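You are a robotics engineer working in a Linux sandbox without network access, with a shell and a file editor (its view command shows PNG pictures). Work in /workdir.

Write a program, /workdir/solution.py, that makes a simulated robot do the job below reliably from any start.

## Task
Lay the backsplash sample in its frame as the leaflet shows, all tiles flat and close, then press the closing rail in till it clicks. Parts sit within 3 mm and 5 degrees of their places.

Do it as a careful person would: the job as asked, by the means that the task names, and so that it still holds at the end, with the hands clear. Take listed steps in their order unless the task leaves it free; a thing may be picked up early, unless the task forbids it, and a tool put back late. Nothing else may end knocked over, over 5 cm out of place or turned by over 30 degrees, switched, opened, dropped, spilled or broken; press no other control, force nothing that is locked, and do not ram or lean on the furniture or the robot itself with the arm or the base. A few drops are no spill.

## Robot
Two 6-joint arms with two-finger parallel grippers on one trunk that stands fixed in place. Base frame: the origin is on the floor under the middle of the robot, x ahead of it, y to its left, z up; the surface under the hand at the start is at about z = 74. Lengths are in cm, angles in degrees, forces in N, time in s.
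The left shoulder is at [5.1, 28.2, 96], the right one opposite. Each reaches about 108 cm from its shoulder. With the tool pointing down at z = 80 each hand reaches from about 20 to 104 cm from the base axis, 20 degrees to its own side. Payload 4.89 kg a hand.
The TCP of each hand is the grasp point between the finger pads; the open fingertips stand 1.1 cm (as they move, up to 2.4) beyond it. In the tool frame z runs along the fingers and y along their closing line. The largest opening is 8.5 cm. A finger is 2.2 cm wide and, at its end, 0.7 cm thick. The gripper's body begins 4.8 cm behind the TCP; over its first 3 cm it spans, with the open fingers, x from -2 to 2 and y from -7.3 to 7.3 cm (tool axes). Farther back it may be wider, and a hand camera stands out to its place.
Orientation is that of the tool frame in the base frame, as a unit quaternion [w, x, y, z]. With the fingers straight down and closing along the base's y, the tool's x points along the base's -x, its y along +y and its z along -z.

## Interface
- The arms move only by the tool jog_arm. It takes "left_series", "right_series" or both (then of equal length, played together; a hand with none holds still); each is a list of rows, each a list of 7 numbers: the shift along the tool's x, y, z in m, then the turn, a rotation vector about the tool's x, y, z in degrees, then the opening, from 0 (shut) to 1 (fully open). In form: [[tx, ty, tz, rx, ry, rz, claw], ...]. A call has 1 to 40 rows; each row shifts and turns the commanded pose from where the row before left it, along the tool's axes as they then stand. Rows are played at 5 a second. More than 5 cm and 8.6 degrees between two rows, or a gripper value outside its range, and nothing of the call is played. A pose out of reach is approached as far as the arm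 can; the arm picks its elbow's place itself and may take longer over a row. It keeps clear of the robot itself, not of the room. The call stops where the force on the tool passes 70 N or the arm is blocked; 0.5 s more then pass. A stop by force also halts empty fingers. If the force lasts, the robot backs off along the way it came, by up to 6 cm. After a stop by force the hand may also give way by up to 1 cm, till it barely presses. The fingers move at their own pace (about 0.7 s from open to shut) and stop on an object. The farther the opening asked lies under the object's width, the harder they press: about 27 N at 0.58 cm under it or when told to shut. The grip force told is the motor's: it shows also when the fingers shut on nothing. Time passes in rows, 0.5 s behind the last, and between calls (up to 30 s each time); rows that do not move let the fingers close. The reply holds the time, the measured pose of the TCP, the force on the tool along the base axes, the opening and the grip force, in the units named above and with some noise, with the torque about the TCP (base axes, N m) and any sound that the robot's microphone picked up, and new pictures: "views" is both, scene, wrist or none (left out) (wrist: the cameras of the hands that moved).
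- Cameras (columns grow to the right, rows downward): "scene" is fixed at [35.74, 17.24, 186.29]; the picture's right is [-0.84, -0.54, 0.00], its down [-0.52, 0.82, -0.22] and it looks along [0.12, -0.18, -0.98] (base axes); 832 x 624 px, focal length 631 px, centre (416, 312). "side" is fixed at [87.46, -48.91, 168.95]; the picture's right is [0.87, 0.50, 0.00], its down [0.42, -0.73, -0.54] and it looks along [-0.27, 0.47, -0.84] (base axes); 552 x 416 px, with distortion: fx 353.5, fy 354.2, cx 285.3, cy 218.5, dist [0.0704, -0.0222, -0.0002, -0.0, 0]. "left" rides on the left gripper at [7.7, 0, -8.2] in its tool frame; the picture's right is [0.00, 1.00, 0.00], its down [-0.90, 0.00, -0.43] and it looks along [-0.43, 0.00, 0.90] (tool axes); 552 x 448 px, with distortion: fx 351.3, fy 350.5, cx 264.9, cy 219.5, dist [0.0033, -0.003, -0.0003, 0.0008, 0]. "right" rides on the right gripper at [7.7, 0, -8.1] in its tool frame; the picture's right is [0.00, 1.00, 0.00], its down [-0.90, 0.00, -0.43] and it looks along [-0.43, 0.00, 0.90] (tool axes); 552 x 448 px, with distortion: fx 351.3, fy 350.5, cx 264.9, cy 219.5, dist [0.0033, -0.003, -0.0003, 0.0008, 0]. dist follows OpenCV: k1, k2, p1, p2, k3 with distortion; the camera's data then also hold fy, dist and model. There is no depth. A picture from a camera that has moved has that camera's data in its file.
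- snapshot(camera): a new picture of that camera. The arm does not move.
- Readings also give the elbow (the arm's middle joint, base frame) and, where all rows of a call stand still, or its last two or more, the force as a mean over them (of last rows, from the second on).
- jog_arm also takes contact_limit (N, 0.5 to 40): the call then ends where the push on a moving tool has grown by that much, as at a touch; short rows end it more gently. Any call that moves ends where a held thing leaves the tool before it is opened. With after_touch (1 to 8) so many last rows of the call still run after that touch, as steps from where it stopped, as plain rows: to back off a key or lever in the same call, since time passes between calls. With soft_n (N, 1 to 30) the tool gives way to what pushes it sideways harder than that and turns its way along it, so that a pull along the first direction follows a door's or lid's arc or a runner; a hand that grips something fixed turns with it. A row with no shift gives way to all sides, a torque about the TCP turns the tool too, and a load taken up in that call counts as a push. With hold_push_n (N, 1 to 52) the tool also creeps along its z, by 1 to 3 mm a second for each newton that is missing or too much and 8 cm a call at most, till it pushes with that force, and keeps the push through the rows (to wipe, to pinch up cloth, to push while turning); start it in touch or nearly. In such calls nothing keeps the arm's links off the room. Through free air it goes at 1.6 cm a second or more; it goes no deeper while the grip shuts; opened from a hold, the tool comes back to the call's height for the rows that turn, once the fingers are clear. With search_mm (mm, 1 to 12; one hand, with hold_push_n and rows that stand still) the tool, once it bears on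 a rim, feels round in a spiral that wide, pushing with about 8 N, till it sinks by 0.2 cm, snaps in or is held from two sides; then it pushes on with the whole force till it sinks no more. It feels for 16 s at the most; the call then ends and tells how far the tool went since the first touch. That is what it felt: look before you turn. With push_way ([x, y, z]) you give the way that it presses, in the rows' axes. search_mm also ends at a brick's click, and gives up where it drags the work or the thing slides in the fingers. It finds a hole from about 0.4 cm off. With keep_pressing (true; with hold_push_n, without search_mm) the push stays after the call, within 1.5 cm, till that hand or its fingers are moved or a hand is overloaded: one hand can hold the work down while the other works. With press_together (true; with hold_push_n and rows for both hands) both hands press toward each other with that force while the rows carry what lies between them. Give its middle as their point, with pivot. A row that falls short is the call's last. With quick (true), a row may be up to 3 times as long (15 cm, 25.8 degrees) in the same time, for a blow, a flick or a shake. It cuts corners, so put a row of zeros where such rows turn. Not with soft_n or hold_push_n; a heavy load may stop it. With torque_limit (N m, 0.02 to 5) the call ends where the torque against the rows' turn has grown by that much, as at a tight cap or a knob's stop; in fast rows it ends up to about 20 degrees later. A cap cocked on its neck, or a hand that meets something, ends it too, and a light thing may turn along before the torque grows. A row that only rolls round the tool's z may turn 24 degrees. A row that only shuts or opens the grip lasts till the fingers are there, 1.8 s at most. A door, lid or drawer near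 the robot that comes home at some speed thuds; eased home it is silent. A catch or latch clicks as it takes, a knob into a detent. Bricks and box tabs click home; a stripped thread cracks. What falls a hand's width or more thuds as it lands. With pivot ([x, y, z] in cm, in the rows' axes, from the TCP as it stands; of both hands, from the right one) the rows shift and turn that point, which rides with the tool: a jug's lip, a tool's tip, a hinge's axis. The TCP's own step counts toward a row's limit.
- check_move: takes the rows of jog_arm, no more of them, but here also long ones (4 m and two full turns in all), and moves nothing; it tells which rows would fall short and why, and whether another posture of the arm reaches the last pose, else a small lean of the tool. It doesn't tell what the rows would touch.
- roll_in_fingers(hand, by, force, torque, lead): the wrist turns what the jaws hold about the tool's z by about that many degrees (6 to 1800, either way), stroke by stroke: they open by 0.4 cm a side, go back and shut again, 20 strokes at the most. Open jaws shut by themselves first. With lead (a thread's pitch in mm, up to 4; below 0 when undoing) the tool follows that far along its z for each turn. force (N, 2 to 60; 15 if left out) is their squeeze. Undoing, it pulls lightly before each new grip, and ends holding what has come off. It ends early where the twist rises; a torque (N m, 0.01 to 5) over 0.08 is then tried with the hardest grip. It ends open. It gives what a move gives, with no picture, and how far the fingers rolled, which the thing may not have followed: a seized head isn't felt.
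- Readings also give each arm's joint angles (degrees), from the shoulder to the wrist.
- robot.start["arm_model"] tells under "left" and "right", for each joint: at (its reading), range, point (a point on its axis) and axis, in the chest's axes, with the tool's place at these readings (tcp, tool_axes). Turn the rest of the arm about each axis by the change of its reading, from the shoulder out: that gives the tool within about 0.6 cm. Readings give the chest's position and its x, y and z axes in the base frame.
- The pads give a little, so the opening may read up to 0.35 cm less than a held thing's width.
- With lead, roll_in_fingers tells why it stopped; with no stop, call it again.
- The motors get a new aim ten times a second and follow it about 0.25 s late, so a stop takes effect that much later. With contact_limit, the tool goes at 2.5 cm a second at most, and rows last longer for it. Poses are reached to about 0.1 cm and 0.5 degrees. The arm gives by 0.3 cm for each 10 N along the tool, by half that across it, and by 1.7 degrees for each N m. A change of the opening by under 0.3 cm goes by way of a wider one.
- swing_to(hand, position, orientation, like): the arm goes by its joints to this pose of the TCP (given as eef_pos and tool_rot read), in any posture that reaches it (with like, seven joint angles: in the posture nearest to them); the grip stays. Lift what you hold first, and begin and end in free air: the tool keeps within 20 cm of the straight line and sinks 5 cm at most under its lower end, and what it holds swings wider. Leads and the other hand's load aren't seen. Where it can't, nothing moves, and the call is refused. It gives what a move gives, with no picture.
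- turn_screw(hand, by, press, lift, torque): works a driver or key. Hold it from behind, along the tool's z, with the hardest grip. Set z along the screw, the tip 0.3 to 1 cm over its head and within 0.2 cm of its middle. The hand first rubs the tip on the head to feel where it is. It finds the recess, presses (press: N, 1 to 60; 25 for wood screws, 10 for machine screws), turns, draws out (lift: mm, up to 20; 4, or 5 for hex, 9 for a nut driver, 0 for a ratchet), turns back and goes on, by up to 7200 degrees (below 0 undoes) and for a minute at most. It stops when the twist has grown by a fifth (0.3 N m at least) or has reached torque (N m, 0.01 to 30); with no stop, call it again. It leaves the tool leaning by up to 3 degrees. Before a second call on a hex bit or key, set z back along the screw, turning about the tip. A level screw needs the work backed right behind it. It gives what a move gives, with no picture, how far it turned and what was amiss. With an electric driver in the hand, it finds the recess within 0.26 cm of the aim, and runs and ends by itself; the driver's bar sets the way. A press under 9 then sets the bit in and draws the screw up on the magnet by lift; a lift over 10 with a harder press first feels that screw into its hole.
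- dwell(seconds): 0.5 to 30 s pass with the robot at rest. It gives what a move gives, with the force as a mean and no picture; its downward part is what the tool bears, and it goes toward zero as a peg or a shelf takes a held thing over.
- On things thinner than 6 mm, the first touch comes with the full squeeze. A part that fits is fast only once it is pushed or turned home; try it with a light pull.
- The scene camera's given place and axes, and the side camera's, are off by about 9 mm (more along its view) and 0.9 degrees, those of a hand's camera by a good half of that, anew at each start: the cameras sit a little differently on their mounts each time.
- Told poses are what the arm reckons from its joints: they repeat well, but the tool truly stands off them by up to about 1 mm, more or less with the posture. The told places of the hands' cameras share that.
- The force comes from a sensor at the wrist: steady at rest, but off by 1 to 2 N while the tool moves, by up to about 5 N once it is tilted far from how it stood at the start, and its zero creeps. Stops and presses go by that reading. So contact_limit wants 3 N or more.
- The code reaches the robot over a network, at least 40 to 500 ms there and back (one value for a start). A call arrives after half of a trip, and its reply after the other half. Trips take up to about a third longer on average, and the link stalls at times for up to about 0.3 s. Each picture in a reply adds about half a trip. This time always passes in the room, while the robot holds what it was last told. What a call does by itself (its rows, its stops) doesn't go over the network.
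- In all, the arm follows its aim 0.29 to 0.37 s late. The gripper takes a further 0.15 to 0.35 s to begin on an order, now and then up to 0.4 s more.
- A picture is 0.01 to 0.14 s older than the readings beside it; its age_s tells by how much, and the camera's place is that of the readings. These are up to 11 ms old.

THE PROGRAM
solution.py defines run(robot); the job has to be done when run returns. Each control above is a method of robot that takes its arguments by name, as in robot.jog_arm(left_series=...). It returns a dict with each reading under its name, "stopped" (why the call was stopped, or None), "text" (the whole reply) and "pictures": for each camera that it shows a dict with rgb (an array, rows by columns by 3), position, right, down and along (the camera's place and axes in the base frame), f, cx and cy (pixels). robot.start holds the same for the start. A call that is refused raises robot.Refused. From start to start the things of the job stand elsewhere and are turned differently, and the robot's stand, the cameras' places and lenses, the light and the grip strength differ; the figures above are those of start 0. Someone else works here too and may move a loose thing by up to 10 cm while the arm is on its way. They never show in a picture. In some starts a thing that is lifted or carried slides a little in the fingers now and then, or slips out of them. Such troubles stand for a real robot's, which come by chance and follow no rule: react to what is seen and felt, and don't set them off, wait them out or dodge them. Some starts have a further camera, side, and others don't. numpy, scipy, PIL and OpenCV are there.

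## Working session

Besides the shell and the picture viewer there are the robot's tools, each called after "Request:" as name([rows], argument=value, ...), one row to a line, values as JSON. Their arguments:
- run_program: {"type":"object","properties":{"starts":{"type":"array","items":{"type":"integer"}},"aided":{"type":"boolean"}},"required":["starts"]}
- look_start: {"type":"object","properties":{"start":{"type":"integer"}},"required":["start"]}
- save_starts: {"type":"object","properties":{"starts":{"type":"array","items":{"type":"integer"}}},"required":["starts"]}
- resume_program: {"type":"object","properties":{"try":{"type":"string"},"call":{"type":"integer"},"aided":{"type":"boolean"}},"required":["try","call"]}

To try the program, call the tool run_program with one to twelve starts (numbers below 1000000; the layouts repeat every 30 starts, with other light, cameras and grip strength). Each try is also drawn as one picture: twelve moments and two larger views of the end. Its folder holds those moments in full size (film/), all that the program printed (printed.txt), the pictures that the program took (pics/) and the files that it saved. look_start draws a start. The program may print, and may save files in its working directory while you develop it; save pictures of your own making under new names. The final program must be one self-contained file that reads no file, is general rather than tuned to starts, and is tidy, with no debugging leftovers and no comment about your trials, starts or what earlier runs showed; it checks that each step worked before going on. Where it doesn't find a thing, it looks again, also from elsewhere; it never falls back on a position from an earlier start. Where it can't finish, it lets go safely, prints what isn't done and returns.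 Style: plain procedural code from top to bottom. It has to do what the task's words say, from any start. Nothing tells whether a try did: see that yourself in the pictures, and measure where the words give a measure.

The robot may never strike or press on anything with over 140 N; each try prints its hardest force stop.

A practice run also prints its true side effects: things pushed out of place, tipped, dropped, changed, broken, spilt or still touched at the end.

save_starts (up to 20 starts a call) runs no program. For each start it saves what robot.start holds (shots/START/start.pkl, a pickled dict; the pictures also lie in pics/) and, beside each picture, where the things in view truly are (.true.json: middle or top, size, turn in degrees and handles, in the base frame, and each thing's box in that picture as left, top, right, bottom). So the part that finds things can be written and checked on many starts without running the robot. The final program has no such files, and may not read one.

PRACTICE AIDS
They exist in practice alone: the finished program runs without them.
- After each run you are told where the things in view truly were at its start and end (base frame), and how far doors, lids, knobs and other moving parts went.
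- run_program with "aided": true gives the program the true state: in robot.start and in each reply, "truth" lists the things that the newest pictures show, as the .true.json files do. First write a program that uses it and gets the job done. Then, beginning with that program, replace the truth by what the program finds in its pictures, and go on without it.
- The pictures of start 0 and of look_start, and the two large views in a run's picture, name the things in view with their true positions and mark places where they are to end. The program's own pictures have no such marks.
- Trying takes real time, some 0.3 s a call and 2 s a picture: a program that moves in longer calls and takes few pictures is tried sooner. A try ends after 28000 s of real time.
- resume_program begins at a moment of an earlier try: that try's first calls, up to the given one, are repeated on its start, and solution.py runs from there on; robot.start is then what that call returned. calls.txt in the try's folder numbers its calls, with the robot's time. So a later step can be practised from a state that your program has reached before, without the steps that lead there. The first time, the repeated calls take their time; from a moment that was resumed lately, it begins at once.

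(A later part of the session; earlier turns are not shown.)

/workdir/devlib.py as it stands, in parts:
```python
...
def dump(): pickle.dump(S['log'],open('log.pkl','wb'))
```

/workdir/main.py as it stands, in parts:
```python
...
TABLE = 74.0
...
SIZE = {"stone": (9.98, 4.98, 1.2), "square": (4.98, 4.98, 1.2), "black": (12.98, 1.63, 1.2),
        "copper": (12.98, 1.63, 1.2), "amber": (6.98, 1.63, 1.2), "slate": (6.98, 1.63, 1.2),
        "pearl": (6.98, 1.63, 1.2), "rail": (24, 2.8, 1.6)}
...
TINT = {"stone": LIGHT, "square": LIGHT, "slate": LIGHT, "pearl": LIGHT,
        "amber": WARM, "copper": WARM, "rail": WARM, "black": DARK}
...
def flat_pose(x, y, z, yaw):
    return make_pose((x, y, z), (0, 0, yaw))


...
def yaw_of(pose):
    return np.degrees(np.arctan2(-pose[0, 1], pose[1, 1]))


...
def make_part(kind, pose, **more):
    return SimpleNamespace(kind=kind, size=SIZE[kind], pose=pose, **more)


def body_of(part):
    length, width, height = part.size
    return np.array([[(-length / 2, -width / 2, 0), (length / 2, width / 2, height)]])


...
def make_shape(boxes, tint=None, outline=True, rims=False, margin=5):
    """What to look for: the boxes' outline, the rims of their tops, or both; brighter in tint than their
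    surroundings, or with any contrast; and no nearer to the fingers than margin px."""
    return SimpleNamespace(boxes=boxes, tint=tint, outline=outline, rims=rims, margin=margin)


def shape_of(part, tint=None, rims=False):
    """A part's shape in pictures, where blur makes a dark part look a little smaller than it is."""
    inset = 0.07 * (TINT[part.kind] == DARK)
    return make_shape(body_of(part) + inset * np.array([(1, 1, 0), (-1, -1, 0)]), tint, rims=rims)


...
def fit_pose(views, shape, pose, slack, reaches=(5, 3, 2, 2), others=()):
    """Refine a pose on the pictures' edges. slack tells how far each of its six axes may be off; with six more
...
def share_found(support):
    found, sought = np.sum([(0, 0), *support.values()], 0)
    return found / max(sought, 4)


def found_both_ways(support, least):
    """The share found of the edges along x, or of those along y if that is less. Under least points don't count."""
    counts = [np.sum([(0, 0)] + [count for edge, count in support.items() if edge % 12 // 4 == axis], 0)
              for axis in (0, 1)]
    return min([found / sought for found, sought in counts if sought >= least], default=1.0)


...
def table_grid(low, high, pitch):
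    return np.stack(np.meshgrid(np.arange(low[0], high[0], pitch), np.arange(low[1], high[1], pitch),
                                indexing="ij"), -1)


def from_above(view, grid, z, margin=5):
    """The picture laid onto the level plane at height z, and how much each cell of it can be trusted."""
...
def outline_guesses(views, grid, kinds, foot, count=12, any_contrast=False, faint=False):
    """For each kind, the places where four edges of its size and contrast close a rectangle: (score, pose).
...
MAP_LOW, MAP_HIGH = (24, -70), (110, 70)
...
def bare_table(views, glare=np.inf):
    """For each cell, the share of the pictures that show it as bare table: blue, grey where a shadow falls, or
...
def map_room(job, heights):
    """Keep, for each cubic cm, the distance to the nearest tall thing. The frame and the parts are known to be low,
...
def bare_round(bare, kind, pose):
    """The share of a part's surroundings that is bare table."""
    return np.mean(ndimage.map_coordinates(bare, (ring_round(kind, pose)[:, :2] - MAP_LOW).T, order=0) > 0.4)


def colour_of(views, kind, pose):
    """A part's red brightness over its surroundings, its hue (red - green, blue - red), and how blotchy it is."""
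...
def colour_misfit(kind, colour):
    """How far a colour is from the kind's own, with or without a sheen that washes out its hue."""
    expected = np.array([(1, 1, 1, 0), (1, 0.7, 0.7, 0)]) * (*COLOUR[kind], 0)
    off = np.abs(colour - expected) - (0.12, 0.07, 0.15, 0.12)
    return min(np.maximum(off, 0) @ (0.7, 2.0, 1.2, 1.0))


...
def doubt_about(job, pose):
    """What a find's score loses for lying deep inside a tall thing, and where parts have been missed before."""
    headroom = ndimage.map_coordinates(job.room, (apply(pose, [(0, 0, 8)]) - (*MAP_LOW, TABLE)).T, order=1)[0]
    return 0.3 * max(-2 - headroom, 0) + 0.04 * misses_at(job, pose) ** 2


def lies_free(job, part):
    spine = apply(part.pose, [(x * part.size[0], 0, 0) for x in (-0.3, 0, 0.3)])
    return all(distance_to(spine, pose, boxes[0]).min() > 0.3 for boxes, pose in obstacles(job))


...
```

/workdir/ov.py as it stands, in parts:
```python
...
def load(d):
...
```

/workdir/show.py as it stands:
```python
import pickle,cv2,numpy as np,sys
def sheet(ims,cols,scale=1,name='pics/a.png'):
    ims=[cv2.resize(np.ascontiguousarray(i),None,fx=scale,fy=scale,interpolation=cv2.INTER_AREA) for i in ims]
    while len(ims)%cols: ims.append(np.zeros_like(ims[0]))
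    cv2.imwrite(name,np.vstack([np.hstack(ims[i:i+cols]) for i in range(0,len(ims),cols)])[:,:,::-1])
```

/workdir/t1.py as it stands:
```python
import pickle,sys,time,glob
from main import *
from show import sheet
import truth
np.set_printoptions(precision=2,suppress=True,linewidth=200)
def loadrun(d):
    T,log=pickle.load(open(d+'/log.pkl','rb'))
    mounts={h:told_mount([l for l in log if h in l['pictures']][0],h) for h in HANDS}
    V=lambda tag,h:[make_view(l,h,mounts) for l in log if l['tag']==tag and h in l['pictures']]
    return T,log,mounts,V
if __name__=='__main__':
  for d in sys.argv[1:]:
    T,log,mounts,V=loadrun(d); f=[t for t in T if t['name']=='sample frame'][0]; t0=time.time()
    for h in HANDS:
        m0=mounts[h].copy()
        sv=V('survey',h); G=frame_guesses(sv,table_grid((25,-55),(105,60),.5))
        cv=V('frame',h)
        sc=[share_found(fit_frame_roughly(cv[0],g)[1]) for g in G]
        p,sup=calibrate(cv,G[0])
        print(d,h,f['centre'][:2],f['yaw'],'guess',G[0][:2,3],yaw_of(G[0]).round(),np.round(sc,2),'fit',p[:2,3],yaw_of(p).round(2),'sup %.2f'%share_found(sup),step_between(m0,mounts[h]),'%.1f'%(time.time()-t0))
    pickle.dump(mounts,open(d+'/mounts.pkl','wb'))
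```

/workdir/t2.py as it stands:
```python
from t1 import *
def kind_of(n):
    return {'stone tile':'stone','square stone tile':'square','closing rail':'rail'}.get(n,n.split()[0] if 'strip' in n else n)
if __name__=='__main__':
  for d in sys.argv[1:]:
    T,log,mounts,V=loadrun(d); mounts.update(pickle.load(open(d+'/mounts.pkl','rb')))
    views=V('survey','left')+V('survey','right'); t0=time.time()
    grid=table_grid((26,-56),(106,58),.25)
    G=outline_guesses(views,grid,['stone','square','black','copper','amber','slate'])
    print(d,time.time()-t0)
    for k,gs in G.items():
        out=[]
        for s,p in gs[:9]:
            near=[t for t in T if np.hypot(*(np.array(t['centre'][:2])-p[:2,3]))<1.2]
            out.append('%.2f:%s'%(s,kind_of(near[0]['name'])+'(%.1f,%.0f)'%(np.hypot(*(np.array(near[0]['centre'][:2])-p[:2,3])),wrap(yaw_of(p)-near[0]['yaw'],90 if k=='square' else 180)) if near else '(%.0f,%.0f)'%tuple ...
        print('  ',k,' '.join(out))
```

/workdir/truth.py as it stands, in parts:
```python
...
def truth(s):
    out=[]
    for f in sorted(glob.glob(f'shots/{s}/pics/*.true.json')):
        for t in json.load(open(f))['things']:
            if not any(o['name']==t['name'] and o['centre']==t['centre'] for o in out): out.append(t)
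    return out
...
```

Request:
run_program(starts=[444,446,449,451,452,453,454,455,456,457], aided=false)

```text
start 444: the program ran to its end; ended at 754 s after 357 calls; force stops 0; side effects: none; picture: runs/031_start444/film.png
truly, at the start (base frame, cm): sample frame middle [43.8, 0.4, 75.3], turned -22.0 degrees; stone tile middle [39.7, 26.7, 74.6], turned -64.0 degrees; stone tile middle [51.9, 29.4, 74.6], turned 70.0 degrees; black strip middle [49.0, -26.6, 74.6], turned -9.0 degrees; amber strip middle [73.5, -5.9, 74.6], turned -25.0 degrees; slate strip middle [64.2, -36.3, 74.6], turned 49.0 degrees; black strip middle [42.5, -20.0, 74.6], turned 172.0 degrees; copper strip middle [41.9, -32.7, 74.6], turned -13.0 degrees; pearl strip middle [63.4, -16.2, 74.6], turned -65.0 degrees; square stone tile middle [62.9, 31.8, 74.6], turned 58.0 degrees; stone tile middle [64.2, 3.8, 74.6], turned 94.0 degrees; square stone tile middle [55.8, -37.8, 74.6], turned 164.0 degrees; stone tile middle [65.8, 41.8, 74.6], turned 156.0 degrees; stone tile middle [67.7, 15.1, 74.6], turned 176.0 degrees; closing rail middle [78.7, -28.6, 75.9], turned -93.0 degrees; rail holder middle [78.7, -28.6, 74.8], turned -93.0 degrees
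truly, at the end (base frame, cm): sample frame middle [43.8, 0.4, 75.3], turned -22.0 degrees; stone tile middle [41.9, 9.3, 76.0], turned -22.0 degrees; stone tile middle [36.4, -4.6, 76.0], turned -22.0 degrees; black strip middle [48.1, 1.5, 76.0], turned 158.0 degrees; amber strip middle [51.4, 1.9, 76.0], turned 158.0 degrees; slate strip middle [38.7, 5.2, 76.0], turned -22.0 degrees; black strip middle [42.1, 5.6, 76.0], turned 158.0 degrees; copper strip middle [40.8, 2.6, 76.0], turned -22.0 degrees; pearl strip middle [50.2, -1.1, 76.0], turned 158.0 degrees; square stone tile middle [35.9, 1.0, 76.0], turned 68.0 degrees; stone tile middle [51.2, 5.6, 76.0], turned 158.0 degrees; square stone tile middle [49.8, -4.6, 76.0], turned -22.0 degrees; stone tile middle [45.7, -8.3, 76.0], turned -22.0 degrees; stone tile middle [42.8, -1.8, 76.0], turned 158.0 degrees; closing rail middle [39.5, -10.3, 75.8], turned 158.0 degrees; drilled stile middle [58.6, -52.5, 85.4], turned -90.0 degrees
All tiles are laid and the rail has clicked in.

start 446: the program ran to its end; ended at 945 s after 387 calls; force stops 0; side effects: none; picture: runs/031_start446/film.png
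truly, at the start (base frame, cm): sample frame middle [59.6, 0.2, 75.3], turned -90.0 degrees; stone tile middle [69.1, 32.3, 74.6], turned -88.0 degrees; stone tile middle [35.3, 14.7, 74.6], turned -132.0 degrees; black strip middle [52.9, -22.6, 74.6], turned -110.0 degrees; amber strip middle [38.6, -19.0, 74.6], turned -10.0 degrees; slate strip middle [37.2, -12.2, 74.6], turned 125.0 degrees; black strip middle [60.3, -20.2, 74.6], turned -88.0 degrees; copper strip middle [68.0, -21.9, 74.6], turned 86.0 degrees; pearl strip middle [40.7, -44.2, 74.6], turned 98.0 degrees; square stone tile middle [71.4, 17.5, 74.6], turned 91.0 degrees; stone tile middle [56.5, 21.0, 74.6], turned -162.0 degrees; square stone tile middle [64.0, -35.3, 74.6], turned -128.0 degrees; stone tile middle [78.5, 27.6, 74.6], turned 117.0 degrees; stone tile middle [40.6, 33.6, 74.6], turned 46.0 degrees; closing rail middle [74.1, -31.6, 75.9], turned -88.0 degrees; drilled stile middle [53.6, -47.5, 85.4], turned -90.0 degrees
truly, at the end (base frame, cm): sample frame middle [59.6, 0.2, 75.3], turned -90.0 degrees; stone tile middle [52.1, -4.7, 76.0], turned -90.0 degrees; stone tile middle [57.3, 0.3, 76.0], turned 90.0 degrees; black strip middle [62.2, -3.4, 76.0], turned -90.0 degrees; amber strip middle [63.9, -6.4, 76.0], turned 90.0 degrees; slate strip middle [62.2, 6.7, 76.0], turned 90.0 degrees; black strip middle [63.9, 3.7, 76.0], turned 90.0 degrees; copper strip middle [60.6, 3.7, 76.0], turned -90.0 degrees; pearl strip middle [60.6, -6.3, 76.0], turned -90.0 degrees; square stone tile middle [57.3, 7.7, 76.0], turned 0.0 degrees; stone tile middle [67.2, 5.2, 76.0], turned 90.0 degrees; square stone tile middle [57.2, -7.3, 76.0], turned 0.0 degrees; stone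 tile middle [67.2, -4.7, 76.0], turned -90.0 degrees; stone tile middle [52.2, 5.2, 76.0], turned -90.0 degrees; closing rail middle [48.1, 0.2, 75.8], turned -90.0 degrees; drilled stile middle [53.6, -47.5, 85.4], turned -90.0 degrees
All tiles are laid and the rail has clicked in.

start 449: the program ran to its end; ended at 794 s after 360 calls; force stops 0; side effects: none; picture: runs/031_start449/film.png
truly, at the start (base frame, cm): sample frame middle [69.1, 5.1, 75.3], turned -85.0 degrees; stone tile middle [52.6, 45.3, 74.6], turned -17.0 degrees; stone tile middle [92.7, 42.6, 74.6], turned -6.0 degrees; black strip middle [44.4, 0.5, 74.6], turned -67.0 degrees; amber strip middle [60.6, -15.6, 74.6], turned 151.0 degrees; slate strip middle [49.4, -11.5, 74.6], turned 69.0 degrees; black strip middle [56.7, -24.4, 74.6], turned 19.0 degrees; copper strip middle [71.5, -18.1, 74.6], turned -62.0 degrees; pearl strip middle [71.9, -34.0, 74.6], turned -80.0 degrees; square stone tile middle [43.0, 23.2, 74.6], turned -155.0 degrees; stone tile middle [68.1, 25.4, 74.6], turned -66.0 degrees; square stone tile middle [55.5, -32.2, 74.6], turned 160.0 degrees; stone tile middle [78.6, 48.6, 74.6], turned -22.0 degrees; stone tile middle [83.9, 34.0, 74.6], turned -7.0 degrees; closing rail middle [79.8, -21.7, 75.9], turned -90.0 degrees; rail holder middle [79.8, -21.7, 74.8], turned -90.0 degrees
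truly, at the end (base frame, cm): sample frame middle [69.1, 5.1, 75.3], turned -85.0 degrees; stone tile middle [66.8, 5.0, 76.0], turned -85.0 degrees; stone tile middle [62.2, -0.5, 76.0], turned 96.0 degrees; black strip middle [73.0, 9.0, 76.0], turned -85.0 degrees; amber strip middle [73.9, -1.0, 76.0], turned -85.0 degrees; slate strip middle [71.1, 11.9, 76.0], turned -85.0 degrees; black strip middle [72.0, 1.8, 76.0], turned 95.0 degrees; copper strip middle [69.7, 8.7, 76.0], turned -85.0 degrees; pearl strip middle [70.6, -1.3, 76.0], turned 95.0 degrees; square stone tile middle [66.1, 12.4, 76.0], turned 95.0 degrees; stone tile middle [76.1, 10.8, 76.0], turned -85.0 degrees; square stone tile middle [67.4, -2.5, 76.0], turned -85.0 degrees; stone tile middle [61.3, 9.5, 76.0], turned -85.0 degrees; stone tile middle [77.1, 0.9, 76.0], turned 95.0 degrees; closing rail middle [57.6, 4.1, 75.8], turned 95.0 degrees; drilled stile middle [63.6, -42.5, 85.4], turned -90.0 degrees
All tiles are laid and the rail has clicked in.

start 451: the program ran to its end; ended at 1304 s after 468 calls; force stops 0; side effects: none; picture: runs/031_start451/film.png
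truly, at the start (base frame, cm): sample frame middle [66.8, -4.2, 75.3], turned 8.0 degrees; stone tile middle [38.3, 7.7, 74.6], turned -87.0 degrees; stone tile middle [33.2, 22.7, 74.6], turned -117.0 degrees; black strip middle [42.0, -24.9, 74.6], turned 13.0 degrees; amber strip middle [62.2, -32.5, 74.6], turned 34.0 degrees; slate strip middle [62.1, -43.9, 74.6], turned 45.0 degrees; black strip middle [67.2, -22.1, 74.6], turned -175.0 degrees; copper strip middle [36.9, -7.9, 74.6], turned 73.0 degrees; pearl strip middle [51.2, -33.3, 74.6], turned -126.0 degrees; square stone tile middle [86.4, 38.0, 74.6], turned -101.0 degrees; stone tile middle [64.1, 17.0, 74.6], turned -90.0 degrees; square stone tile middle [41.9, -38.0, 74.6], turned -110.0 degrees; stone tile middle [52.4, 31.5, 74.6], turned 63.0 degrees; stone tile middle [76.8, 19.8, 74.6], turned -98.0 degrees; closing rail middle [78.4, -32.6, 75.9], turned -91.0 degrees; drilled stile middle [58.6, -52.5, 85.4], turned -90.0 degrees
truly, at the end (base frame, cm): sample frame middle [66.8, -4.2, 75.3], turned 8.0 degrees; stone tile middle [67.1, -6.6, 76.0], turned 8.0 degrees; stone tile middle [33.2, 22.7, 74.6], turned -117.0 degrees; black strip middle [70.0, -1.2, 76.0], turned -172.0 degrees; amber strip middle [72.7, 0.9, 76.0], turned -172.0 degrees; slate strip middle [60.0, -2.6, 76.0], turned -172.0 degrees; black strip middle [62.7, -0.5, 76.0], turned -172.0 degrees; copper strip middle [63.2, -3.8, 76.0], turned 8.0 degrees; pearl strip middle [73.1, -2.4, 76.0], turned -172.0 degrees; square stone tile middle [74.6, -5.5, 76.0], turned -82.0 degrees; stone tile middle [60.8, 2.6, 76.0], turned 8.0 degrees; square stone tile middle [59.7, -7.7, 76.0], turned -82.0 degrees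; stone tile middle [63.2, -12.2, 76.0], turned 8.0 degrees; stone tile middle [70.7, 4.0, 76.0], turned -172.0 degrees; closing rail middle [78.4, -32.6, 75.9], turned -91.0 degrees; drilled stile middle [58.6, -52.5, 85.4], turned -90.0 degrees
Looking for the stone part.
Looking for the square part.
Looking for the stone part.
Looking for the stone part.
Stopped: no stone part was found. Not done: stone, rail

start 452: the program ran to its end; ended at 833 s after 364 calls; force stops 0; side effects: none; picture: runs/031_start452/film.png
truly, at the start (base frame, cm): sample frame middle [70.8, 6.1, 75.3], turned -88.0 degrees; stone tile middle [61.2, 25.0, 74.6], turned -89.0 degrees; stone tile middle [62.4, 39.8, 74.6], turned -96.0 degrees; black strip middle [52.4, -16.9, 74.6], turned -33.0 degrees; amber strip middle [61.3, -34.7, 74.6], turned -173.0 degrees; slate strip middle [45.7, 8.3, 74.6], turned 168.0 degrees; black strip middle [71.9, -16.3, 74.6], turned -110.0 degrees; copper strip middle [61.2, -21.1, 74.6], turned -87.0 degrees; pearl strip middle [43.6, -26.7, 74.6], turned -28.0 degrees; square stone tile middle [43.4, 37.4, 74.6], turned -91.0 degrees; stone tile middle [72.3, 26.7, 74.6], turned 14.0 degrees; square stone tile middle [76.4, -37.9, 74.6], turned -20.0 degrees; stone tile middle [53.0, 28.1, 74.6], turned -90.0 degrees; stone tile middle [87.9, 35.5, 74.6], turned 58.0 degrees; closing rail middle [82.6, -22.8, 75.9], turned -90.0 degrees; drilled stile middle [63.6, -42.5, 85.4], turned -90.0 degrees
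truly, at the end (base frame, cm): sample frame middle [70.8, 6.1, 75.3], turned -88.0 degrees; stone tile middle [78.5, 1.4, 76.0], turned 92.0 degrees; stone tile middle [63.3, 10.9, 76.0], turned 92.0 degrees; black strip middle [73.5, 2.6, 76.0], turned 91.0 degrees; amber strip middle [75.2, -0.3, 76.0], turned -89.0 degrees; slate strip middle [73.2, 12.7, 76.0], turned 92.0 degrees; black strip middle [75.0, 9.7, 76.0], turned 92.0 degrees; copper strip middle [71.7, 9.6, 76.0], turned 92.0 degrees; pearl strip middle [71.9, -0.4, 76.0], turned 92.0 degrees; square stone tile middle [68.2, 13.6, 76.0], turned -178.0 degrees; stone tile middle [78.2, 11.3, 76.0], turned -88.0 degrees; square stone tile middle [68.6, -1.4, 76.0], turned 2.0 degrees; stone tile middle [68.4, 6.1, 76.0], turned -88.0 degrees; stone tile middle [63.5, 1.0, 76.0], turned 92.0 degrees; closing rail middle [59.3, 5.8, 75.8], turned 92.0 degrees; drilled stile middle [63.6, -42.5, 85.4], turned -90.0 degrees
All tiles are laid and the rail has clicked in.
The right hand was stopped on its way: fell short

start 453: the program ran to its end; ended at 958 s after 447 calls; force stops 0; side effects: none; picture: runs/031_start453/film.png
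truly, at the start (base frame, cm): sample frame middle [67.8, -4.0, 75.3], turned -89.0 degrees; stone tile middle [47.9, 24.6, 74.6], turned 50.0 degrees; stone tile middle [37.9, 10.7, 74.6], turned 99.0 degrees; black strip middle [33.2, -18.6, 74.6], turned 10.0 degrees; amber strip middle [55.6, -34.2, 74.6], turned -82.0 degrees; slate strip middle [43.5, -34.7, 74.6], turned -71.0 degrees; black strip middle [61.7, -26.1, 74.6], turned 82.0 degrees; copper strip middle [71.9, -31.8, 74.6], turned 94.0 degrees; pearl strip middle [49.4, -27.8, 74.6], turned 79.0 degrees; square stone tile middle [83.2, 27.1, 74.6], turned -97.0 degrees; stone tile middle [61.6, 16.0, 74.6], turned -24.0 degrees; square stone tile middle [46.5, -17.8, 74.6], turned 66.0 degrees; stone tile middle [66.9, 28.1, 74.6], turned -81.0 degrees; stone tile middle [57.5, 41.0, 74.6], turned -84.0 degrees; closing rail middle [78.3, -34.8, 75.9], turned -94.0 degrees; rail holder middle [78.3, -34.8, 74.8], turned -94.0 degrees
truly, at the end (base frame, cm): sample frame middle [67.8, -4.0, 75.3], turned -89.0 degrees; stone tile middle [60.4, 0.9, 76.0], turned -89.0 degrees; stone tile middle [65.5, -4.0, 76.0], turned 91.0 degrees; black strip middle [70.5, -7.5, 76.0], turned 91.0 degrees; amber strip middle [72.2, -10.5, 76.0], turned 91.0 degrees; slate strip middle [70.3, 2.5, 76.0], turned -89.0 degrees; black strip middle [72.0, -0.5, 76.0], turned -89.0 degrees; copper strip middle [68.7, -0.5, 76.0], turned 91.0 degrees; pearl strip middle [68.9, -10.6, 76.0], turned -89.0 degrees; square stone tile middle [65.5, -11.5, 76.0], turned 0.0 degrees; stone tile middle [75.3, 1.1, 76.0], turned -89.0 degrees; square stone tile middle [65.4, 3.5, 76.0], turned 1.0 degrees; stone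 tile middle [75.4, -8.9, 76.0], turned 91.0 degrees; stone tile middle [60.4, -9.0, 76.0], turned -89.0 degrees; closing rail middle [56.3, -4.2, 75.8], turned -89.0 degrees; drilled stile middle [58.6, -52.5, 85.4], turned -90.0 degrees
Looking for the stone part.
Looking for the stone part.
Looking for the stone part.
All tiles are laid and the rail has clicked in.

start 454: the program ran to its end; ended at 874 s after 367 calls; force stops 0; side effects: none; picture: runs/031_start454/film.png
truly, at the start (base frame, cm): sample frame middle [76.6, 4.9, 75.3], turned -94.0 degrees; stone tile middle [57.6, 16.5, 74.6], turned -92.0 degrees; stone tile middle [52.6, 30.2, 74.6], turned 0.0 degrees; black strip middle [64.3, -25.4, 74.6], turned 97.0 degrees; amber strip middle [49.6, 4.2, 74.6], turned -120.0 degrees; slate strip middle [45.6, -10.4, 74.6], turned -58.0 degrees; black strip middle [78.7, -19.6, 74.6], turned 66.0 degrees; copper strip middle [69.2, -16.2, 74.6], turned -86.0 degrees; pearl strip middle [78.5, -35.3, 74.6], turned -148.0 degrees; square stone tile middle [47.2, 41.0, 74.6], turned 90.0 degrees; stone tile middle [86.3, 27.3, 74.6], turned 159.0 degrees; square stone tile middle [47.4, -27.5, 74.6], turned 101.0 degrees; stone tile middle [69.1, 48.9, 74.6], turned 139.0 degrees; stone tile middle [99.5, 46.4, 74.6], turned 63.0 degrees; closing rail middle [87.0, -24.4, 75.9], turned -94.0 degrees; drilled stile middle [68.6, -42.5, 85.4], turned -90.0 degrees
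truly, at the end (base frame, cm): sample frame middle [76.6, 4.9, 75.3], turned -94.0 degrees; stone tile middle [83.8, -0.6, 76.0], turned 86.0 degrees; stone tile middle [74.2, 5.2, 76.0], turned -94.0 degrees; black strip middle [79.0, 1.2, 76.0], turned -94.0 degrees; amber strip middle [80.4, -1.9, 76.0], turned -94.0 degrees; slate strip middle [79.7, 11.2, 76.0], turned -94.0 degrees; black strip middle [81.1, 8.1, 76.0], turned -94.0 degrees; copper strip middle [77.9, 8.4, 76.0], turned 86.0 degrees; pearl strip middle [77.1, -1.6, 76.0], turned -94.0 degrees; square stone tile middle [74.8, 12.7, 76.0], turned -94.0 degrees; stone tile middle [84.5, 9.4, 76.0], turned 86.0 degrees; square stone tile middle [73.7, -2.3, 76.0], turned 176.0 degrees; stone tile middle [69.6, 10.5, 76.0], turned 86.0 degrees; stone tile middle [68.8, 0.5, 76.0], turned 86.0 degrees; closing rail middle [65.2, 5.8, 75.8], turned 86.0 degrees; drilled stile middle [68.6, -42.5, 85.4], turned -90.0 degrees
Looking for the stone part.
All tiles are laid and the rail has clicked in.

start 455: the program ran to its end; ended at 769 s after 360 calls; force stops 0; side effects: none; picture: runs/031_start455/film.png
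truly, at the start (base frame, cm): sample frame middle [70.4, 8.2, 75.3], turned -80.0 degrees; stone tile middle [49.0, 30.7, 74.6], turned -120.0 degrees; stone tile middle [57.1, 52.3, 74.6], turned -72.0 degrees; black strip middle [48.7, 3.0, 74.6], turned 106.0 degrees; amber strip middle [56.4, -31.4, 74.6], turned -175.0 degrees; slate strip middle [73.1, -33.1, 74.6], turned 132.0 degrees; black strip middle [73.1, -18.8, 74.6], turned -121.0 degrees; copper strip middle [64.8, -15.1, 74.6], turned -81.0 degrees; pearl strip middle [45.6, -11.2, 74.6], turned -124.0 degrees; square stone tile middle [83.7, 46.7, 74.6], turned -80.0 degrees; stone tile middle [71.3, 30.5, 74.6], turned 0.0 degrees; square stone tile middle [55.4, -20.2, 74.6], turned 149.0 degrees; stone tile middle [70.9, 43.4, 74.6], turned -53.0 degrees; stone tile middle [86.6, 32.6, 74.6], turned 178.0 degrees; closing rail middle [82.0, -26.9, 75.9], turned -83.0 degrees; drilled stile middle [63.6, -42.5, 85.4], turned -90.0 degrees
truly, at the end (base frame, cm): sample frame middle [70.4, 8.2, 75.3], turned -80.0 degrees; stone tile middle [68.1, 7.9, 76.0], turned 100.0 degrees; stone tile middle [64.0, 2.0, 76.0], turned -80.0 degrees; black strip middle [74.0, 12.4, 76.0], turned 100.0 degrees; amber strip middle [75.8, 2.5, 76.0], turned -80.0 degrees; slate strip middle [71.9, 15.1, 76.0], turned 100.0 degrees; black strip middle [73.6, 5.2, 76.0], turned 100.0 degrees; copper strip middle [70.8, 11.9, 76.0], turned 100.0 degrees; pearl strip middle [72.5, 1.9, 76.0], turned -80.0 degrees; square stone tile middle [66.7, 15.2, 76.0], turned -170.0 degrees; stone tile middle [77.0, 14.5, 76.0], turned -80.0 degrees; square stone tile middle [69.4, 0.5, 76.0], turned -80.0 degrees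; stone tile middle [62.3, 11.9, 76.0], turned -80.0 degrees; stone tile middle [78.7, 4.7, 76.0], turned -80.0 degrees; closing rail middle [59.1, 6.2, 75.8], turned -80.0 degrees; drilled stile middle [63.6, -42.5, 85.4], turned -90.0 degrees
All tiles are laid and the rail has clicked in.

start 456: the program ran to its end; ended at 878 s after 395 calls; force stops 0; side effects: none; picture: runs/031_start456/film.png
truly, at the start (base frame, cm): sample frame middle [62.6, 4.1, 75.3], turned -87.0 degrees; stone tile middle [59.4, 24.9, 74.6], turned -161.0 degrees; stone tile middle [46.5, 38.8, 74.6], turned -31.0 degrees; black strip middle [44.5, -24.3, 74.6], turned 56.0 degrees; amber strip middle [35.3, -25.6, 74.6], turned -97.0 degrees; slate strip middle [53.8, -34.0, 74.6], turned 4.0 degrees; black strip middle [67.2, -18.8, 74.6], turned 56.0 degrees; copper strip middle [58.3, -19.3, 74.6], turned -78.0 degrees; pearl strip middle [88.7, -24.0, 74.6], turned -180.0 degrees; square stone tile middle [90.4, 35.6, 74.6], turned 93.0 degrees; stone tile middle [67.8, 39.1, 74.6], turned -72.0 degrees; square stone tile middle [42.4, -12.2, 74.6], turned -59.0 degrees; stone tile middle [39.0, 15.8, 74.6], turned -104.0 degrees; stone tile middle [73.1, 26.7, 74.6], turned 155.0 degrees; closing rail middle [75.8, -27.0, 75.9], turned -92.0 degrees; drilled stile middle [58.6, -42.5, 85.4], turned -90.0 degrees
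truly, at the end (base frame, cm): sample frame middle [62.6, 4.1, 75.3], turned -87.0 degrees; stone tile middle [70.4, -0.5, 76.0], turned -87.0 degrees; stone tile middle [55.1, 8.8, 76.0], turned -87.0 degrees; black strip middle [65.4, 0.7, 76.0], turned 93.0 degrees; amber strip middle [67.2, -2.2, 76.0], turned -87.0 degrees; slate strip middle [64.9, 10.7, 76.0], turned -87.0 degrees; black strip middle [66.7, 7.8, 76.0], turned 93.0 degrees; copper strip middle [63.4, 7.6, 76.0], turned -87.0 degrees; pearl strip middle [63.9, -2.4, 76.0], turned -87.0 degrees; square stone tile middle [60.6, -3.5, 76.0], turned -178.0 degrees; stone tile middle [55.5, -1.2, 76.0], turned 93.0 degrees; square stone tile middle [59.9, 11.5, 76.0], turned -177.0 degrees; stone tile middle [60.3, 4.0, 76.0], turned -87.0 degrees; stone tile middle [69.9, 9.4, 76.0], turned 93.0 degrees; closing rail middle [51.1, 3.5, 75.8], turned 93.0 degrees; drilled stile middle [58.6, -42.5, 85.4], turned -90.0 degrees
All tiles are laid and the rail has clicked in.

start 457: the program ran to its end; ended at 992 s after 398 calls; force stops 0; side effects: none; picture: runs/031_start457/film.png
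truly, at the start (base frame, cm): sample frame middle [66.4, -5.3, 75.3], turned -92.0 degrees; stone tile middle [41.0, 3.2, 74.6], turned -158.0 degrees; stone tile middle [52.9, 40.9, 74.6], turned -138.0 degrees; black strip middle [47.0, -10.3, 74.6], turned 65.0 degrees; amber strip middle [50.9, -30.2, 74.6], turned 2.0 degrees; slate strip middle [63.9, -34.1, 74.6], turned 88.0 degrees; black strip middle [70.7, -26.7, 74.6], turned -98.0 degrees; copper strip middle [39.7, -43.4, 74.6], turned 128.0 degrees; pearl strip middle [64.7, -43.6, 74.6], turned 63.0 degrees; square stone tile middle [58.1, 25.9, 74.6], turned 150.0 degrees; stone tile middle [70.8, 13.8, 74.6], turned -96.0 degrees; square stone tile middle [60.2, -25.4, 74.6], turned -116.0 degrees; stone tile middle [75.9, 40.4, 74.6], turned 111.0 degrees; stone tile middle [56.9, 14.0, 74.6], turned 1.0 degrees; closing rail middle [76.5, -33.8, 75.9], turned -89.0 degrees; drilled stile middle [58.6, -52.5, 85.4], turned -90.0 degrees
truly, at the end (base frame, cm): sample frame middle [66.4, -5.3, 75.3], turned -92.0 degrees; stone tile middle [64.1, -5.2, 76.0], turned 88.0 degrees; stone tile middle [59.2, 0.0, 76.0], turned 88.0 degrees; black strip middle [68.9, -8.9, 76.0], turned 88.0 degrees; amber strip middle [70.5, -12.0, 76.0], turned 88.0 degrees; slate strip middle [69.2, 1.1, 76.0], turned -92.0 degrees; black strip middle [70.8, -1.9, 76.0], turned 88.0 degrees; copper strip middle [67.5, -1.8, 76.0], turned 88.0 degrees; pearl strip middle [67.2, -11.9, 76.0], turned -92.0 degrees; square stone tile middle [64.3, 2.3, 76.0], turned 88.0 degrees; stone tile middle [74.1, -0.5, 76.0], turned -92.0 degrees; square stone tile middle [63.9, -12.7, 76.0], turned -1.0 degrees; stone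 tile middle [58.9, -10.0, 76.0], turned -91.0 degrees; stone tile middle [73.8, -10.5, 76.0], turned 88.0 degrees; closing rail middle [54.9, -5.0, 75.8], turned -92.0 degrees; drilled stile middle [58.6, -52.5, 85.4], turned -90.0 degrees
Looking for the stone part.
Looking for the stone part.
Looking for the copper part.
All tiles are laid and the rail has clicked in.
```

```bash
cd /workdir; grep "parts\|faint\|fallen" runs/031_start451/notes.txt | cut -c1-200; tail -5 runs/031_start452/notes.txt | cut -c1-200; cat > t55.py <<'E'
from ov import *
import main
calls,notes,T,view=load('031_start451')
N=[n for n in notes if 'rated' in n]
ims=[]
for n in (N[0],N[2]):
  V=[view(i,n['mounts']) for i in n['views']]
  g=table_grid((20,9),(46,35),.125)
  for v in V:
    c,w=from_above(v,g,75.2)
    if w.mean()>0:
        im=np.uint8(np.clip((np.exp(c)-12)*(.4+.6*(w>0))[...,None],0,255))[::-1,::-1].copy(); cv2.putText(im,'%s %d'%(v['hand'][0],v['call']),(3,14),0,.5,(255,255,0)); ims.append(im)
sheet(ims,6,1)
E
python3 t55.py
```

```text
#49 t121 parts 13 ['stone'] black(42,-25)0.65 rail(78,-32)0.73 stone(52,32)0.81 stone(38,8)0.91 stone(64,17)0.93 copper(37,-8)0.94 square(86,38)0.96 stone(77,20)0.97 square(42,-38)1.01 amber(62,-32)1.
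#62 t180 parts 13 ['stone'] rail(78,-32)0.71 black(42,-25)0.77 stone(52,32)0.84 stone(64,17)0.93 copper(37,-8)0.94 stone(38,8)0.96 square(42,-38)0.96 square(86,38)0.96 stone(77,20)0.97 amber(62,-32)1.
#84 t244 parts 13 ['stone'] black(42,-24)0.66 rail(78,-32)0.70 stone(52,32)0.82 copper(37,-8)0.93 stone(64,17)0.94 slate(62,-44)0.96 stone(77,20)0.96 stone(38,8)0.97 square(86,38)0.97 square(42,-38)1.
#84 t244 faint stone (70.5,16.4)0.20
#120 t367 fallen stone [76.86 19.75 79.  ]
#120 t367 fit fallen [77.  19.8 74. ]4.98 0.81 [77.  19.8 74. ]4.98 0.81 [77.  19.8 74. ]4.98 0.81
#323 t890 fallen square [86.5 38.  74. ]
#323 t890 fit fallen [82.6 31.5 74. ]4.98 0.72 [82.6 31.5 74. ]4.98 0.72 [82.6 31.5 74. ]4.98 0.72
#358 t984 fallen stone [52.49 31.56 78.93]
#358 t984 fit fallen [52.2 31.6 74. ]4.98 0.77 [52.2 31.6 74. ]4.98 0.77 [52.2 31.6 74. ]4.98 0.77
#393 t1067 parts 1 ['stone'] rail(78,-32)0.71
#415 t1124 parts 1 ['stone'] rail(78,-32)0.69
#415 t1124 faint stone (75.8,-59.2)0.17
#422 t1163 fallen stone [66.8  -4.21 74.  ]
#422 t1163 fit fallen [ 63.2 -12.1  76.6]4.98 0.59 [ 63.2 -12.1  76.6]4.98 0.58 [65.2 -9.4 76.6]4.98 0.43
#436 t1198 parts 1 ['stone'] rail(78,-32)0.70
#458 t1255 parts 1 ['stone'] rail(78,-32)0.69
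#458 t1255 faint stone (75.8,-59.1)0.21
#465 t1292 fallen stone [66.77 -4.22 74.  ]
#465 t1292 fit fallen [60.9  2.5 76.6]4.98 0.53 [60.9  2.5 76.6]4.98 0.53 [ 63.2 -12.2  76.6]4.98 0.48
#354 t811 rail at [0.02 0.03 0.59 0.41 0.24 0.08] None
#354 t811 rail at [0.02 0.03 0.59 0.41 0.24 0.08] None
#354 t811 rail at [0.02 0.03 0.59 0.41 0.24 0.08] None
#359 t823 SAID heard: snap
#361 t826 pressed 0 0.02 ['heard: snap']
```

View /workdir/pics/a.png

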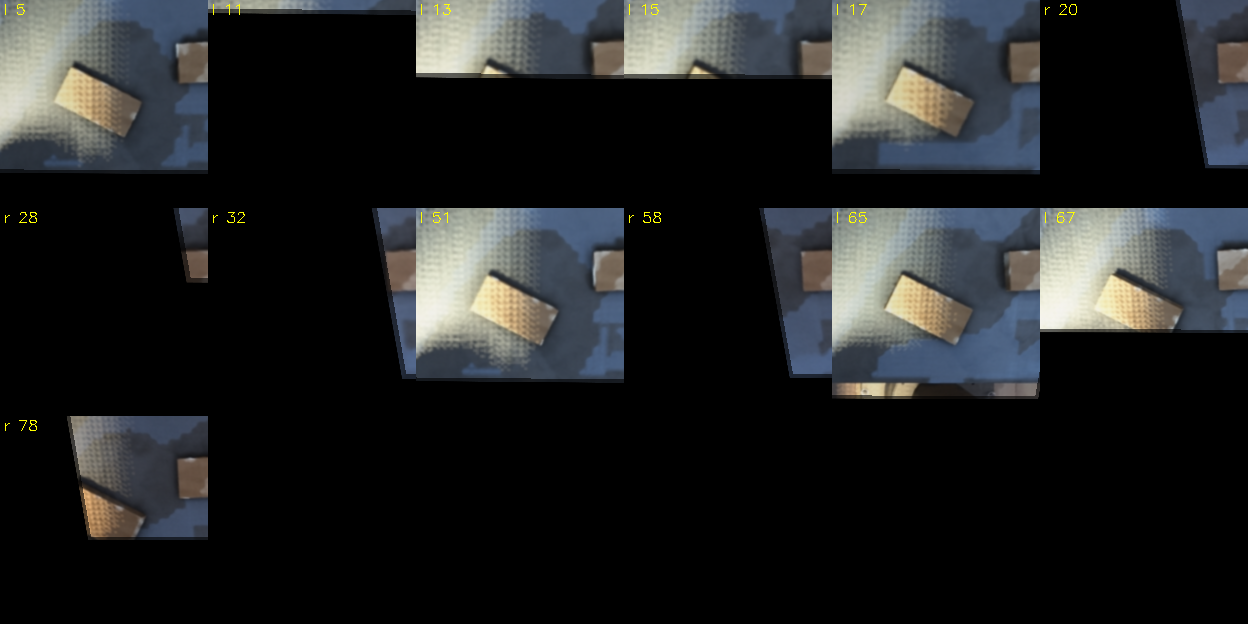

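```bash
cd /workdir && cat > t56.py <<'E'
from ov import *
import main
main.note=lambda *a,**k:None
calls,notes,T,view=load('031_start451'); H=[n for n in notes if 'heights' in n][0]['heights']
for n in [n for n in notes if 'rated' in n][:5:2]:
    V=[view(i,n['mounts']) for i in n['views']]
    job=SimpleNamespace(frame=n['frame'],laid=[],loose=[],missed=[]); map_room(job,H)
    grid=table_grid((24,10),(46,36),.25); bare=bare_table(V); bg=bare_table(V,.7)
    for faint in (False,True):
      for s,p in outline_guesses(V,grid,['stone'],TABLE,faint=faint)['stone'][:1]:
        c=colour_of(V,'stone',p); print(p[:2,3],yaw_of(p),'edge %.2f'%(s/.9),c,'mis %.2f doubt %.2f bare %.2f glare %.2f'%(colour_misfit('stone',c),doubt_about(job,p),bare_round(bare,'stone',p),bare_round(bg,'stone',p)))
        shape = make_shape(body_of(make_part('stone',p)), TINT['stone'], outline=False, rims=True)
        q, support = fit_pose(V, shape, p, (0.3, 0.3, 0, 0, 0, 2), (3, 2)); print('   rim',share_found(support),found_both_ways(support,1))
E
python3 t56.py; cat t36.py; grep -n "" runs/031_start452/calls.txt | tail -4 | cut -c1-150
```

```text
[33.   22.75] 63.0 edge 0.74 [ 0.61  0.14 -0.44  0.3 ] mis 0.32 doubt 0.00 bare 0.50 glare 0.73
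   rim 1.0 1.0
[33.25 22.5 ] 63.0 edge 0.92 [ 0.57  0.14 -0.42  0.29] mis 0.29 doubt 0.00 bare 0.50 glare 0.73
   rim 1.0 1.0
[33.   22.75] 66.0 edge 0.73 [ 0.54  0.14 -0.41  0.27] mis 0.25 doubt 0.00 bare 0.55 glare 0.68
   rim 0.970873786407767 0.9032258064516129
[33.   22.75] 63.0 edge 0.92 [ 0.5   0.14 -0.42  0.27] mis 0.29 doubt 0.00 bare 0.55 glare 0.68
   rim 0.9611650485436893 0.8709677419354839
[33.25 22.75] 63.0 edge 0.73 [ 0.49  0.15 -0.45  0.28] mis 0.38 doubt 0.00 bare 0.55 glare 0.73
   rim 0.9320388349514563 0.8125
[33.25 22.75] 63.0 edge 0.93 [ 0.49  0.15 -0.45  0.28] mis 0.38 doubt 0.00 bare 0.55 glare 0.73
   rim 0.9320388349514563 0.8125
"""take_stock + find_faint on logged surveys; with argv[2]: also drop each kind in turn / look for an absent part"""
from ov import *
from t2 import kind_of
import main,time
main.note=lambda *a,**k:a[0]=='faint' and print('   ',*a)
for d in sorted(glob.glob('runs/'+sys.argv[1]+'*')):
    calls,notes,T,view=load(d); pts,room=pickle.load(open(d+'/points.pkl','rb'))
    n=[n for n in notes if 'rated' in n][-1]; V=[view(i,n['mounts']) for i in n['views']]
    job=SimpleNamespace(room=room,frame=n['frame'],laid=[],loose=[],missed=[]); t0=time.time()
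    take_stock(job,V); print(d,missing_kinds(job))
    for k in missing_kinds(job): find_faint(job,V,k)
    print('   ',len(job.loose),'worst',max(min(np.linalg.norm((p.pose[:3,3]-t['centre'])[:2]) for t in T if kind_of(t['name'])==p.kind) for p in job.loose).round(2),'%.0fs'%(time.time()-t0))
    if len(sys.argv)>2:
        L=list(job.loose)
        for k in sys.argv[2].split(','): job.loose=list(L); find_faint(job,V,k)
361:361 826.3 s jog_arm
362:362 827.4 s jog_arm
363:363 828.9 s jog_arm
364:364 832.8 s jog_arm
```

```bash
cd /workdir && cat truth.py | head -20; cat > t57.py <<'E'
"""faint candidates of logged surveys: (run, kind, x, y, rim, bare, doubt, true?, on another part?)"""
from ov import *
from t2 import kind_of
from truth import truth
import main
cv2.setNumThreads(1)
main.note=lambda *a,**k:None
D=sorted(glob.glob('runs/024*')+glob.glob('runs/026*')+glob.glob('runs/027_start213')+glob.glob('runs/03[01]*'))[int(sys.argv[1])::2]; R=[]
for d in D:
    calls,notes,T,view=load(d); H=[n for n in notes if 'heights' in n][0]['heights']
    T=truth(int(d.split('start')[1])%30)
    N=[n for n in notes if 'rated' in n and int(n['text'].split()[0][1:])<90]; n=N[-1]
    V=[view(i,n['mounts']) for i in n['views']]
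    job=SimpleNamespace(frame=n['frame'],laid=[],loose=[],missed=[]); map_room(job,H)
    bare=bare_table(V,.7); G=outline_guesses(V,table_grid(MAP_LOW,MAP_HIGH,.25),['stone','square','amber','black','pearl','copper'],TABLE,25,faint=True)
    for kind in G:
        for s,pose in G[kind]:
            part=make_part(kind,pose)
            dist={id(t):np.hypot(*(pose[:2,3]-t['centre'][:2])) for t in T if kind_of(t['name']) in SIZE}
            true=any(dist.get(id(t),9)<1 and SIZE[kind_of(t['name'])]==SIZE[kind] and TINT[kind_of(t['name'])]==TINT[kind] for t in T)
            job.loose=[make_part(kind_of(t['name']),flat_pose(*t['centre'][:2],TABLE,t['yaw'])) for t in T if id(t) in dist]
            b=bare_round(bare,kind,pose)
            if not true and (not lies_free(job,part) or b<.25): continue
            q,sup=fit_pose(V,make_shape(shape_of(part).boxes,TINT[kind],outline=False,rims=True),pose,(0.3,0.3,0,0,0,2),(3,2))
            R.append((d[5:],kind,*pose[:2,3],(share_found(sup)+found_both_ways(sup,1))/2,b,doubt_about(job,pose),true))
    pickle.dump(R,open('faint%s.pkl'%sys.argv[1],'wb'))
E
export OMP_NUM_THREADS=1 OPENBLAS_NUM_THREADS=1; (python3 t57.py 0 > f0.log 2>&1 &) ; timeout 575 python3 t57.py 1; cat f0.log
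```

```text
import json,glob,pickle
def truth(s):
    out=[]
    for f in sorted(glob.glob(f'shots/{s}/pics/*.true.json')):
        for t in json.load(open(f))['things']:
            if not any(o['name']==t['name'] and o['centre']==t['centre'] for o in out): out.append(t)
    return out
def start(s): return pickle.load(open(f'shots/{s}/start.pkl','rb'))
Traceback (most recent call last):
  File "/workdir/t57.py", line 10, in <module>
    calls,notes,T,view=load(d); H=[n for n in notes if 'heights' in n][0]['heights']
                                  ~~~~~~~~~~~~~~~~~~~~~~~~~~~~~~~~~~~~^^^
IndexError: list index out of range
```

```bash
cd /workdir && pgrep -af t57; ls -la faint*.pkl; cat f0.log | tail -2; python3 - <<'E'
import pickle,os
for f in ('faint0.pkl','faint1.pkl'):
    if os.path.exists(f):
        R=pickle.load(open(f,'rb')); print(f,len(R),sorted({r[0] for r in R}))
E
grep -c "shape_of" src/*.py; grep -n "def find_faint" -A14 src/d_finding.py | cut -c1-150
```

```text
-rw-r--r-- 1 agent agent  85723 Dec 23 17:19 faint.pkl
-rw-r--r-- 1 agent agent   7966 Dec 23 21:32 faint0.pkl
-rw-r--r-- 1 agent agent 104292 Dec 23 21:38 faint1.pkl
                                  ~~~~~~~~~~~~~~~~~~~~~~~~~~~~~~~~~~~~^^^
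IndexError: list index out of range
faint0.pkl 72 ['024_start210']
faint1.pkl 957 ['024_start213', '024_start232', '024_start44', '027_start213', '030_start428', '030_start433', '030_start438', '030_start442', '030_start445', '031_start446', '031_start451', '031_start453', '031_start455', '031_start457']
src/a_geometry.py:0
src/b_vision.py:1
src/c_arms.py:0
src/d_finding.py:1
src/e_picking.py:2
src/f_laying.py:1
src/g_run.py:0
221:def find_faint(job, views, kind):
222-    """Look for a part by its rim alone, as a patch of light can wash out its colour and half of its outline."""
223-    foot, parts = TABLE + RAIL_FOOT * (kind == "rail"), []
224-    bare = bare_table(views, glare=0.7)
225-    for _, pose in outline_guesses(views, table_grid(MAP_LOW, MAP_HIGH, 0.25), [kind], foot, 40, faint=True)[kind]:
226-        part = make_part(kind, pose, flat=True)
227-        if lies_free(job, part) and bare_round(bare, kind, pose) > (0.4 if kind == "rail" else 0.8):
228-            shape = make_shape(body_of(part), TINT[kind], outline=False, rims=True)
229-            part.pose, support = fit_pose(views, shape, pose, (0.3, 0.3, 0, 0, 0, 2), (3, 2))
230-            part.score = (share_found(support) + found_both_ways(support, 1)) / 2 - doubt_about(job, pose)
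231-            parts.append(part)
232-    note("faint", kind, *["(%.1f,%.1f)%.2f" % (*p.pose[:2, 3], p.score) for p in sorted(parts, key=lambda p: -p.score)[:4]])
233-    job.loose += sorted((part for part in parts if part.score > 0.48), key=lambda part: part.score)[-1:]
234-
235-
```

```bash
cd /workdir && sed -i "s/    calls,notes,T,view=load(d); H=.*/    calls,notes,T,view=load(d); H=[n['heights'] for n in notes if 'heights' in n]\n    if not H: continue\n    H=H[0]/" t57.py && export OMP_NUM_THREADS=1 OPENBLAS_NUM_THREADS=1 && timeout 570 python3 t57.py 0; cat > t58.py <<'E'
import pickle,numpy as np
R=pickle.load(open('faint0.pkl','rb'))+pickle.load(open('faint1.pkl','rb'))
print(len({r[0] for r in R}),'surveys',sum(r[7] for r in R),'true',sum(not r[7] for r in R),'false')
f=lambda r:'%s %s(%.0f,%.0f) rim %.2f bare %.2f doubt %.2f'%(r[0].replace('start',''),*r[1:7])
for k in (0.5,1.0,1.5):
    s=lambda r:r[4]-r[6]-k*max(.8-r[5],0)
    print('k',k,'true low',np.sort([s(r) for r in R if r[7]])[:12].round(2),'false high',np.sort([s(r) for r in R if not r[7]])[::-1][:10].round(2))
s=lambda r:r[4]-r[6]-max(.8-r[5],0)
for r in sorted([r for r in R if r[7] and (r[5]<.85 or s(r)<.5)],key=s)[:12]: print('T',f(r))
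for r in sorted([r for r in R if not r[7]],key=s)[::-1][:8]: print('F',f(r))
E
python3 t58.py
```

```text
27 surveys 351 true 1498 false
k 0.5 true low [0.14 0.27 0.29 0.41 0.41 0.43 0.51 0.51 0.52 0.52 0.52 0.53] false high [0.92 0.9  0.85 0.83 0.83 0.81 0.8  0.8  0.79 0.76]
k 1.0 true low [0.14 0.27 0.29 0.41 0.41 0.43 0.51 0.51 0.52 0.52 0.52 0.53] false high [0.9  0.84 0.82 0.81 0.81 0.79 0.76 0.7  0.7  0.69]
k 1.5 true low [0.14 0.27 0.29 0.41 0.41 0.43 0.51 0.51 0.52 0.52 0.52 0.53] false high [0.9  0.81 0.8  0.8  0.79 0.75 0.69 0.68 0.62 0.61]
T 030_438 black(46,14) rim 0.14 bare 1.00 doubt 0.00
T 024_44 black(43,-18) rim 0.27 bare 1.00 doubt 0.00
T 031_444 amber(74,-6) rim 0.29 bare 1.00 doubt 0.00
T 030_439 black(39,-19) rim 0.41 bare 1.00 doubt 0.00
T 030_442 black(88,-35) rim 0.41 bare 1.00 doubt 0.00
T 024_213 black(33,-19) rim 0.43 bare 1.00 doubt 0.00
T 031_456 stone(46,39) rim 0.72 bare 0.82 doubt 0.00
T 031_451 stone(33,23) rim 0.92 bare 0.68 doubt 0.00
T 031_451 stone(52,32) rim 0.95 bare 0.73 doubt 0.00
T 030_433 square(72,-43) rim 0.92 bare 0.77 doubt 0.00
T 027_213 stone(48,25) rim 0.90 bare 0.82 doubt 0.00
F 030_433 black(58,-66) rim 0.90 bare 1.00 doubt 0.00
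F 030_445 black(58,-66) rim 1.00 bare 0.64 doubt 0.00
F 030_434 black(53,-66) rim 0.85 bare 0.77 doubt 0.00
F 030_432 black(53,-66) rim 0.84 bare 0.77 doubt 0.00
F 031_457 black(52,-66) rim 0.81 bare 0.91 doubt 0.00
F 031_457 black(53,-66) rim 0.79 bare 0.86 doubt 0.00
F 030_445 pearl(89,-23) rim 0.93 bare 0.64 doubt 0.00
F 026_231 black(63,-66) rim 0.91 bare 0.59 doubt 0.00
```

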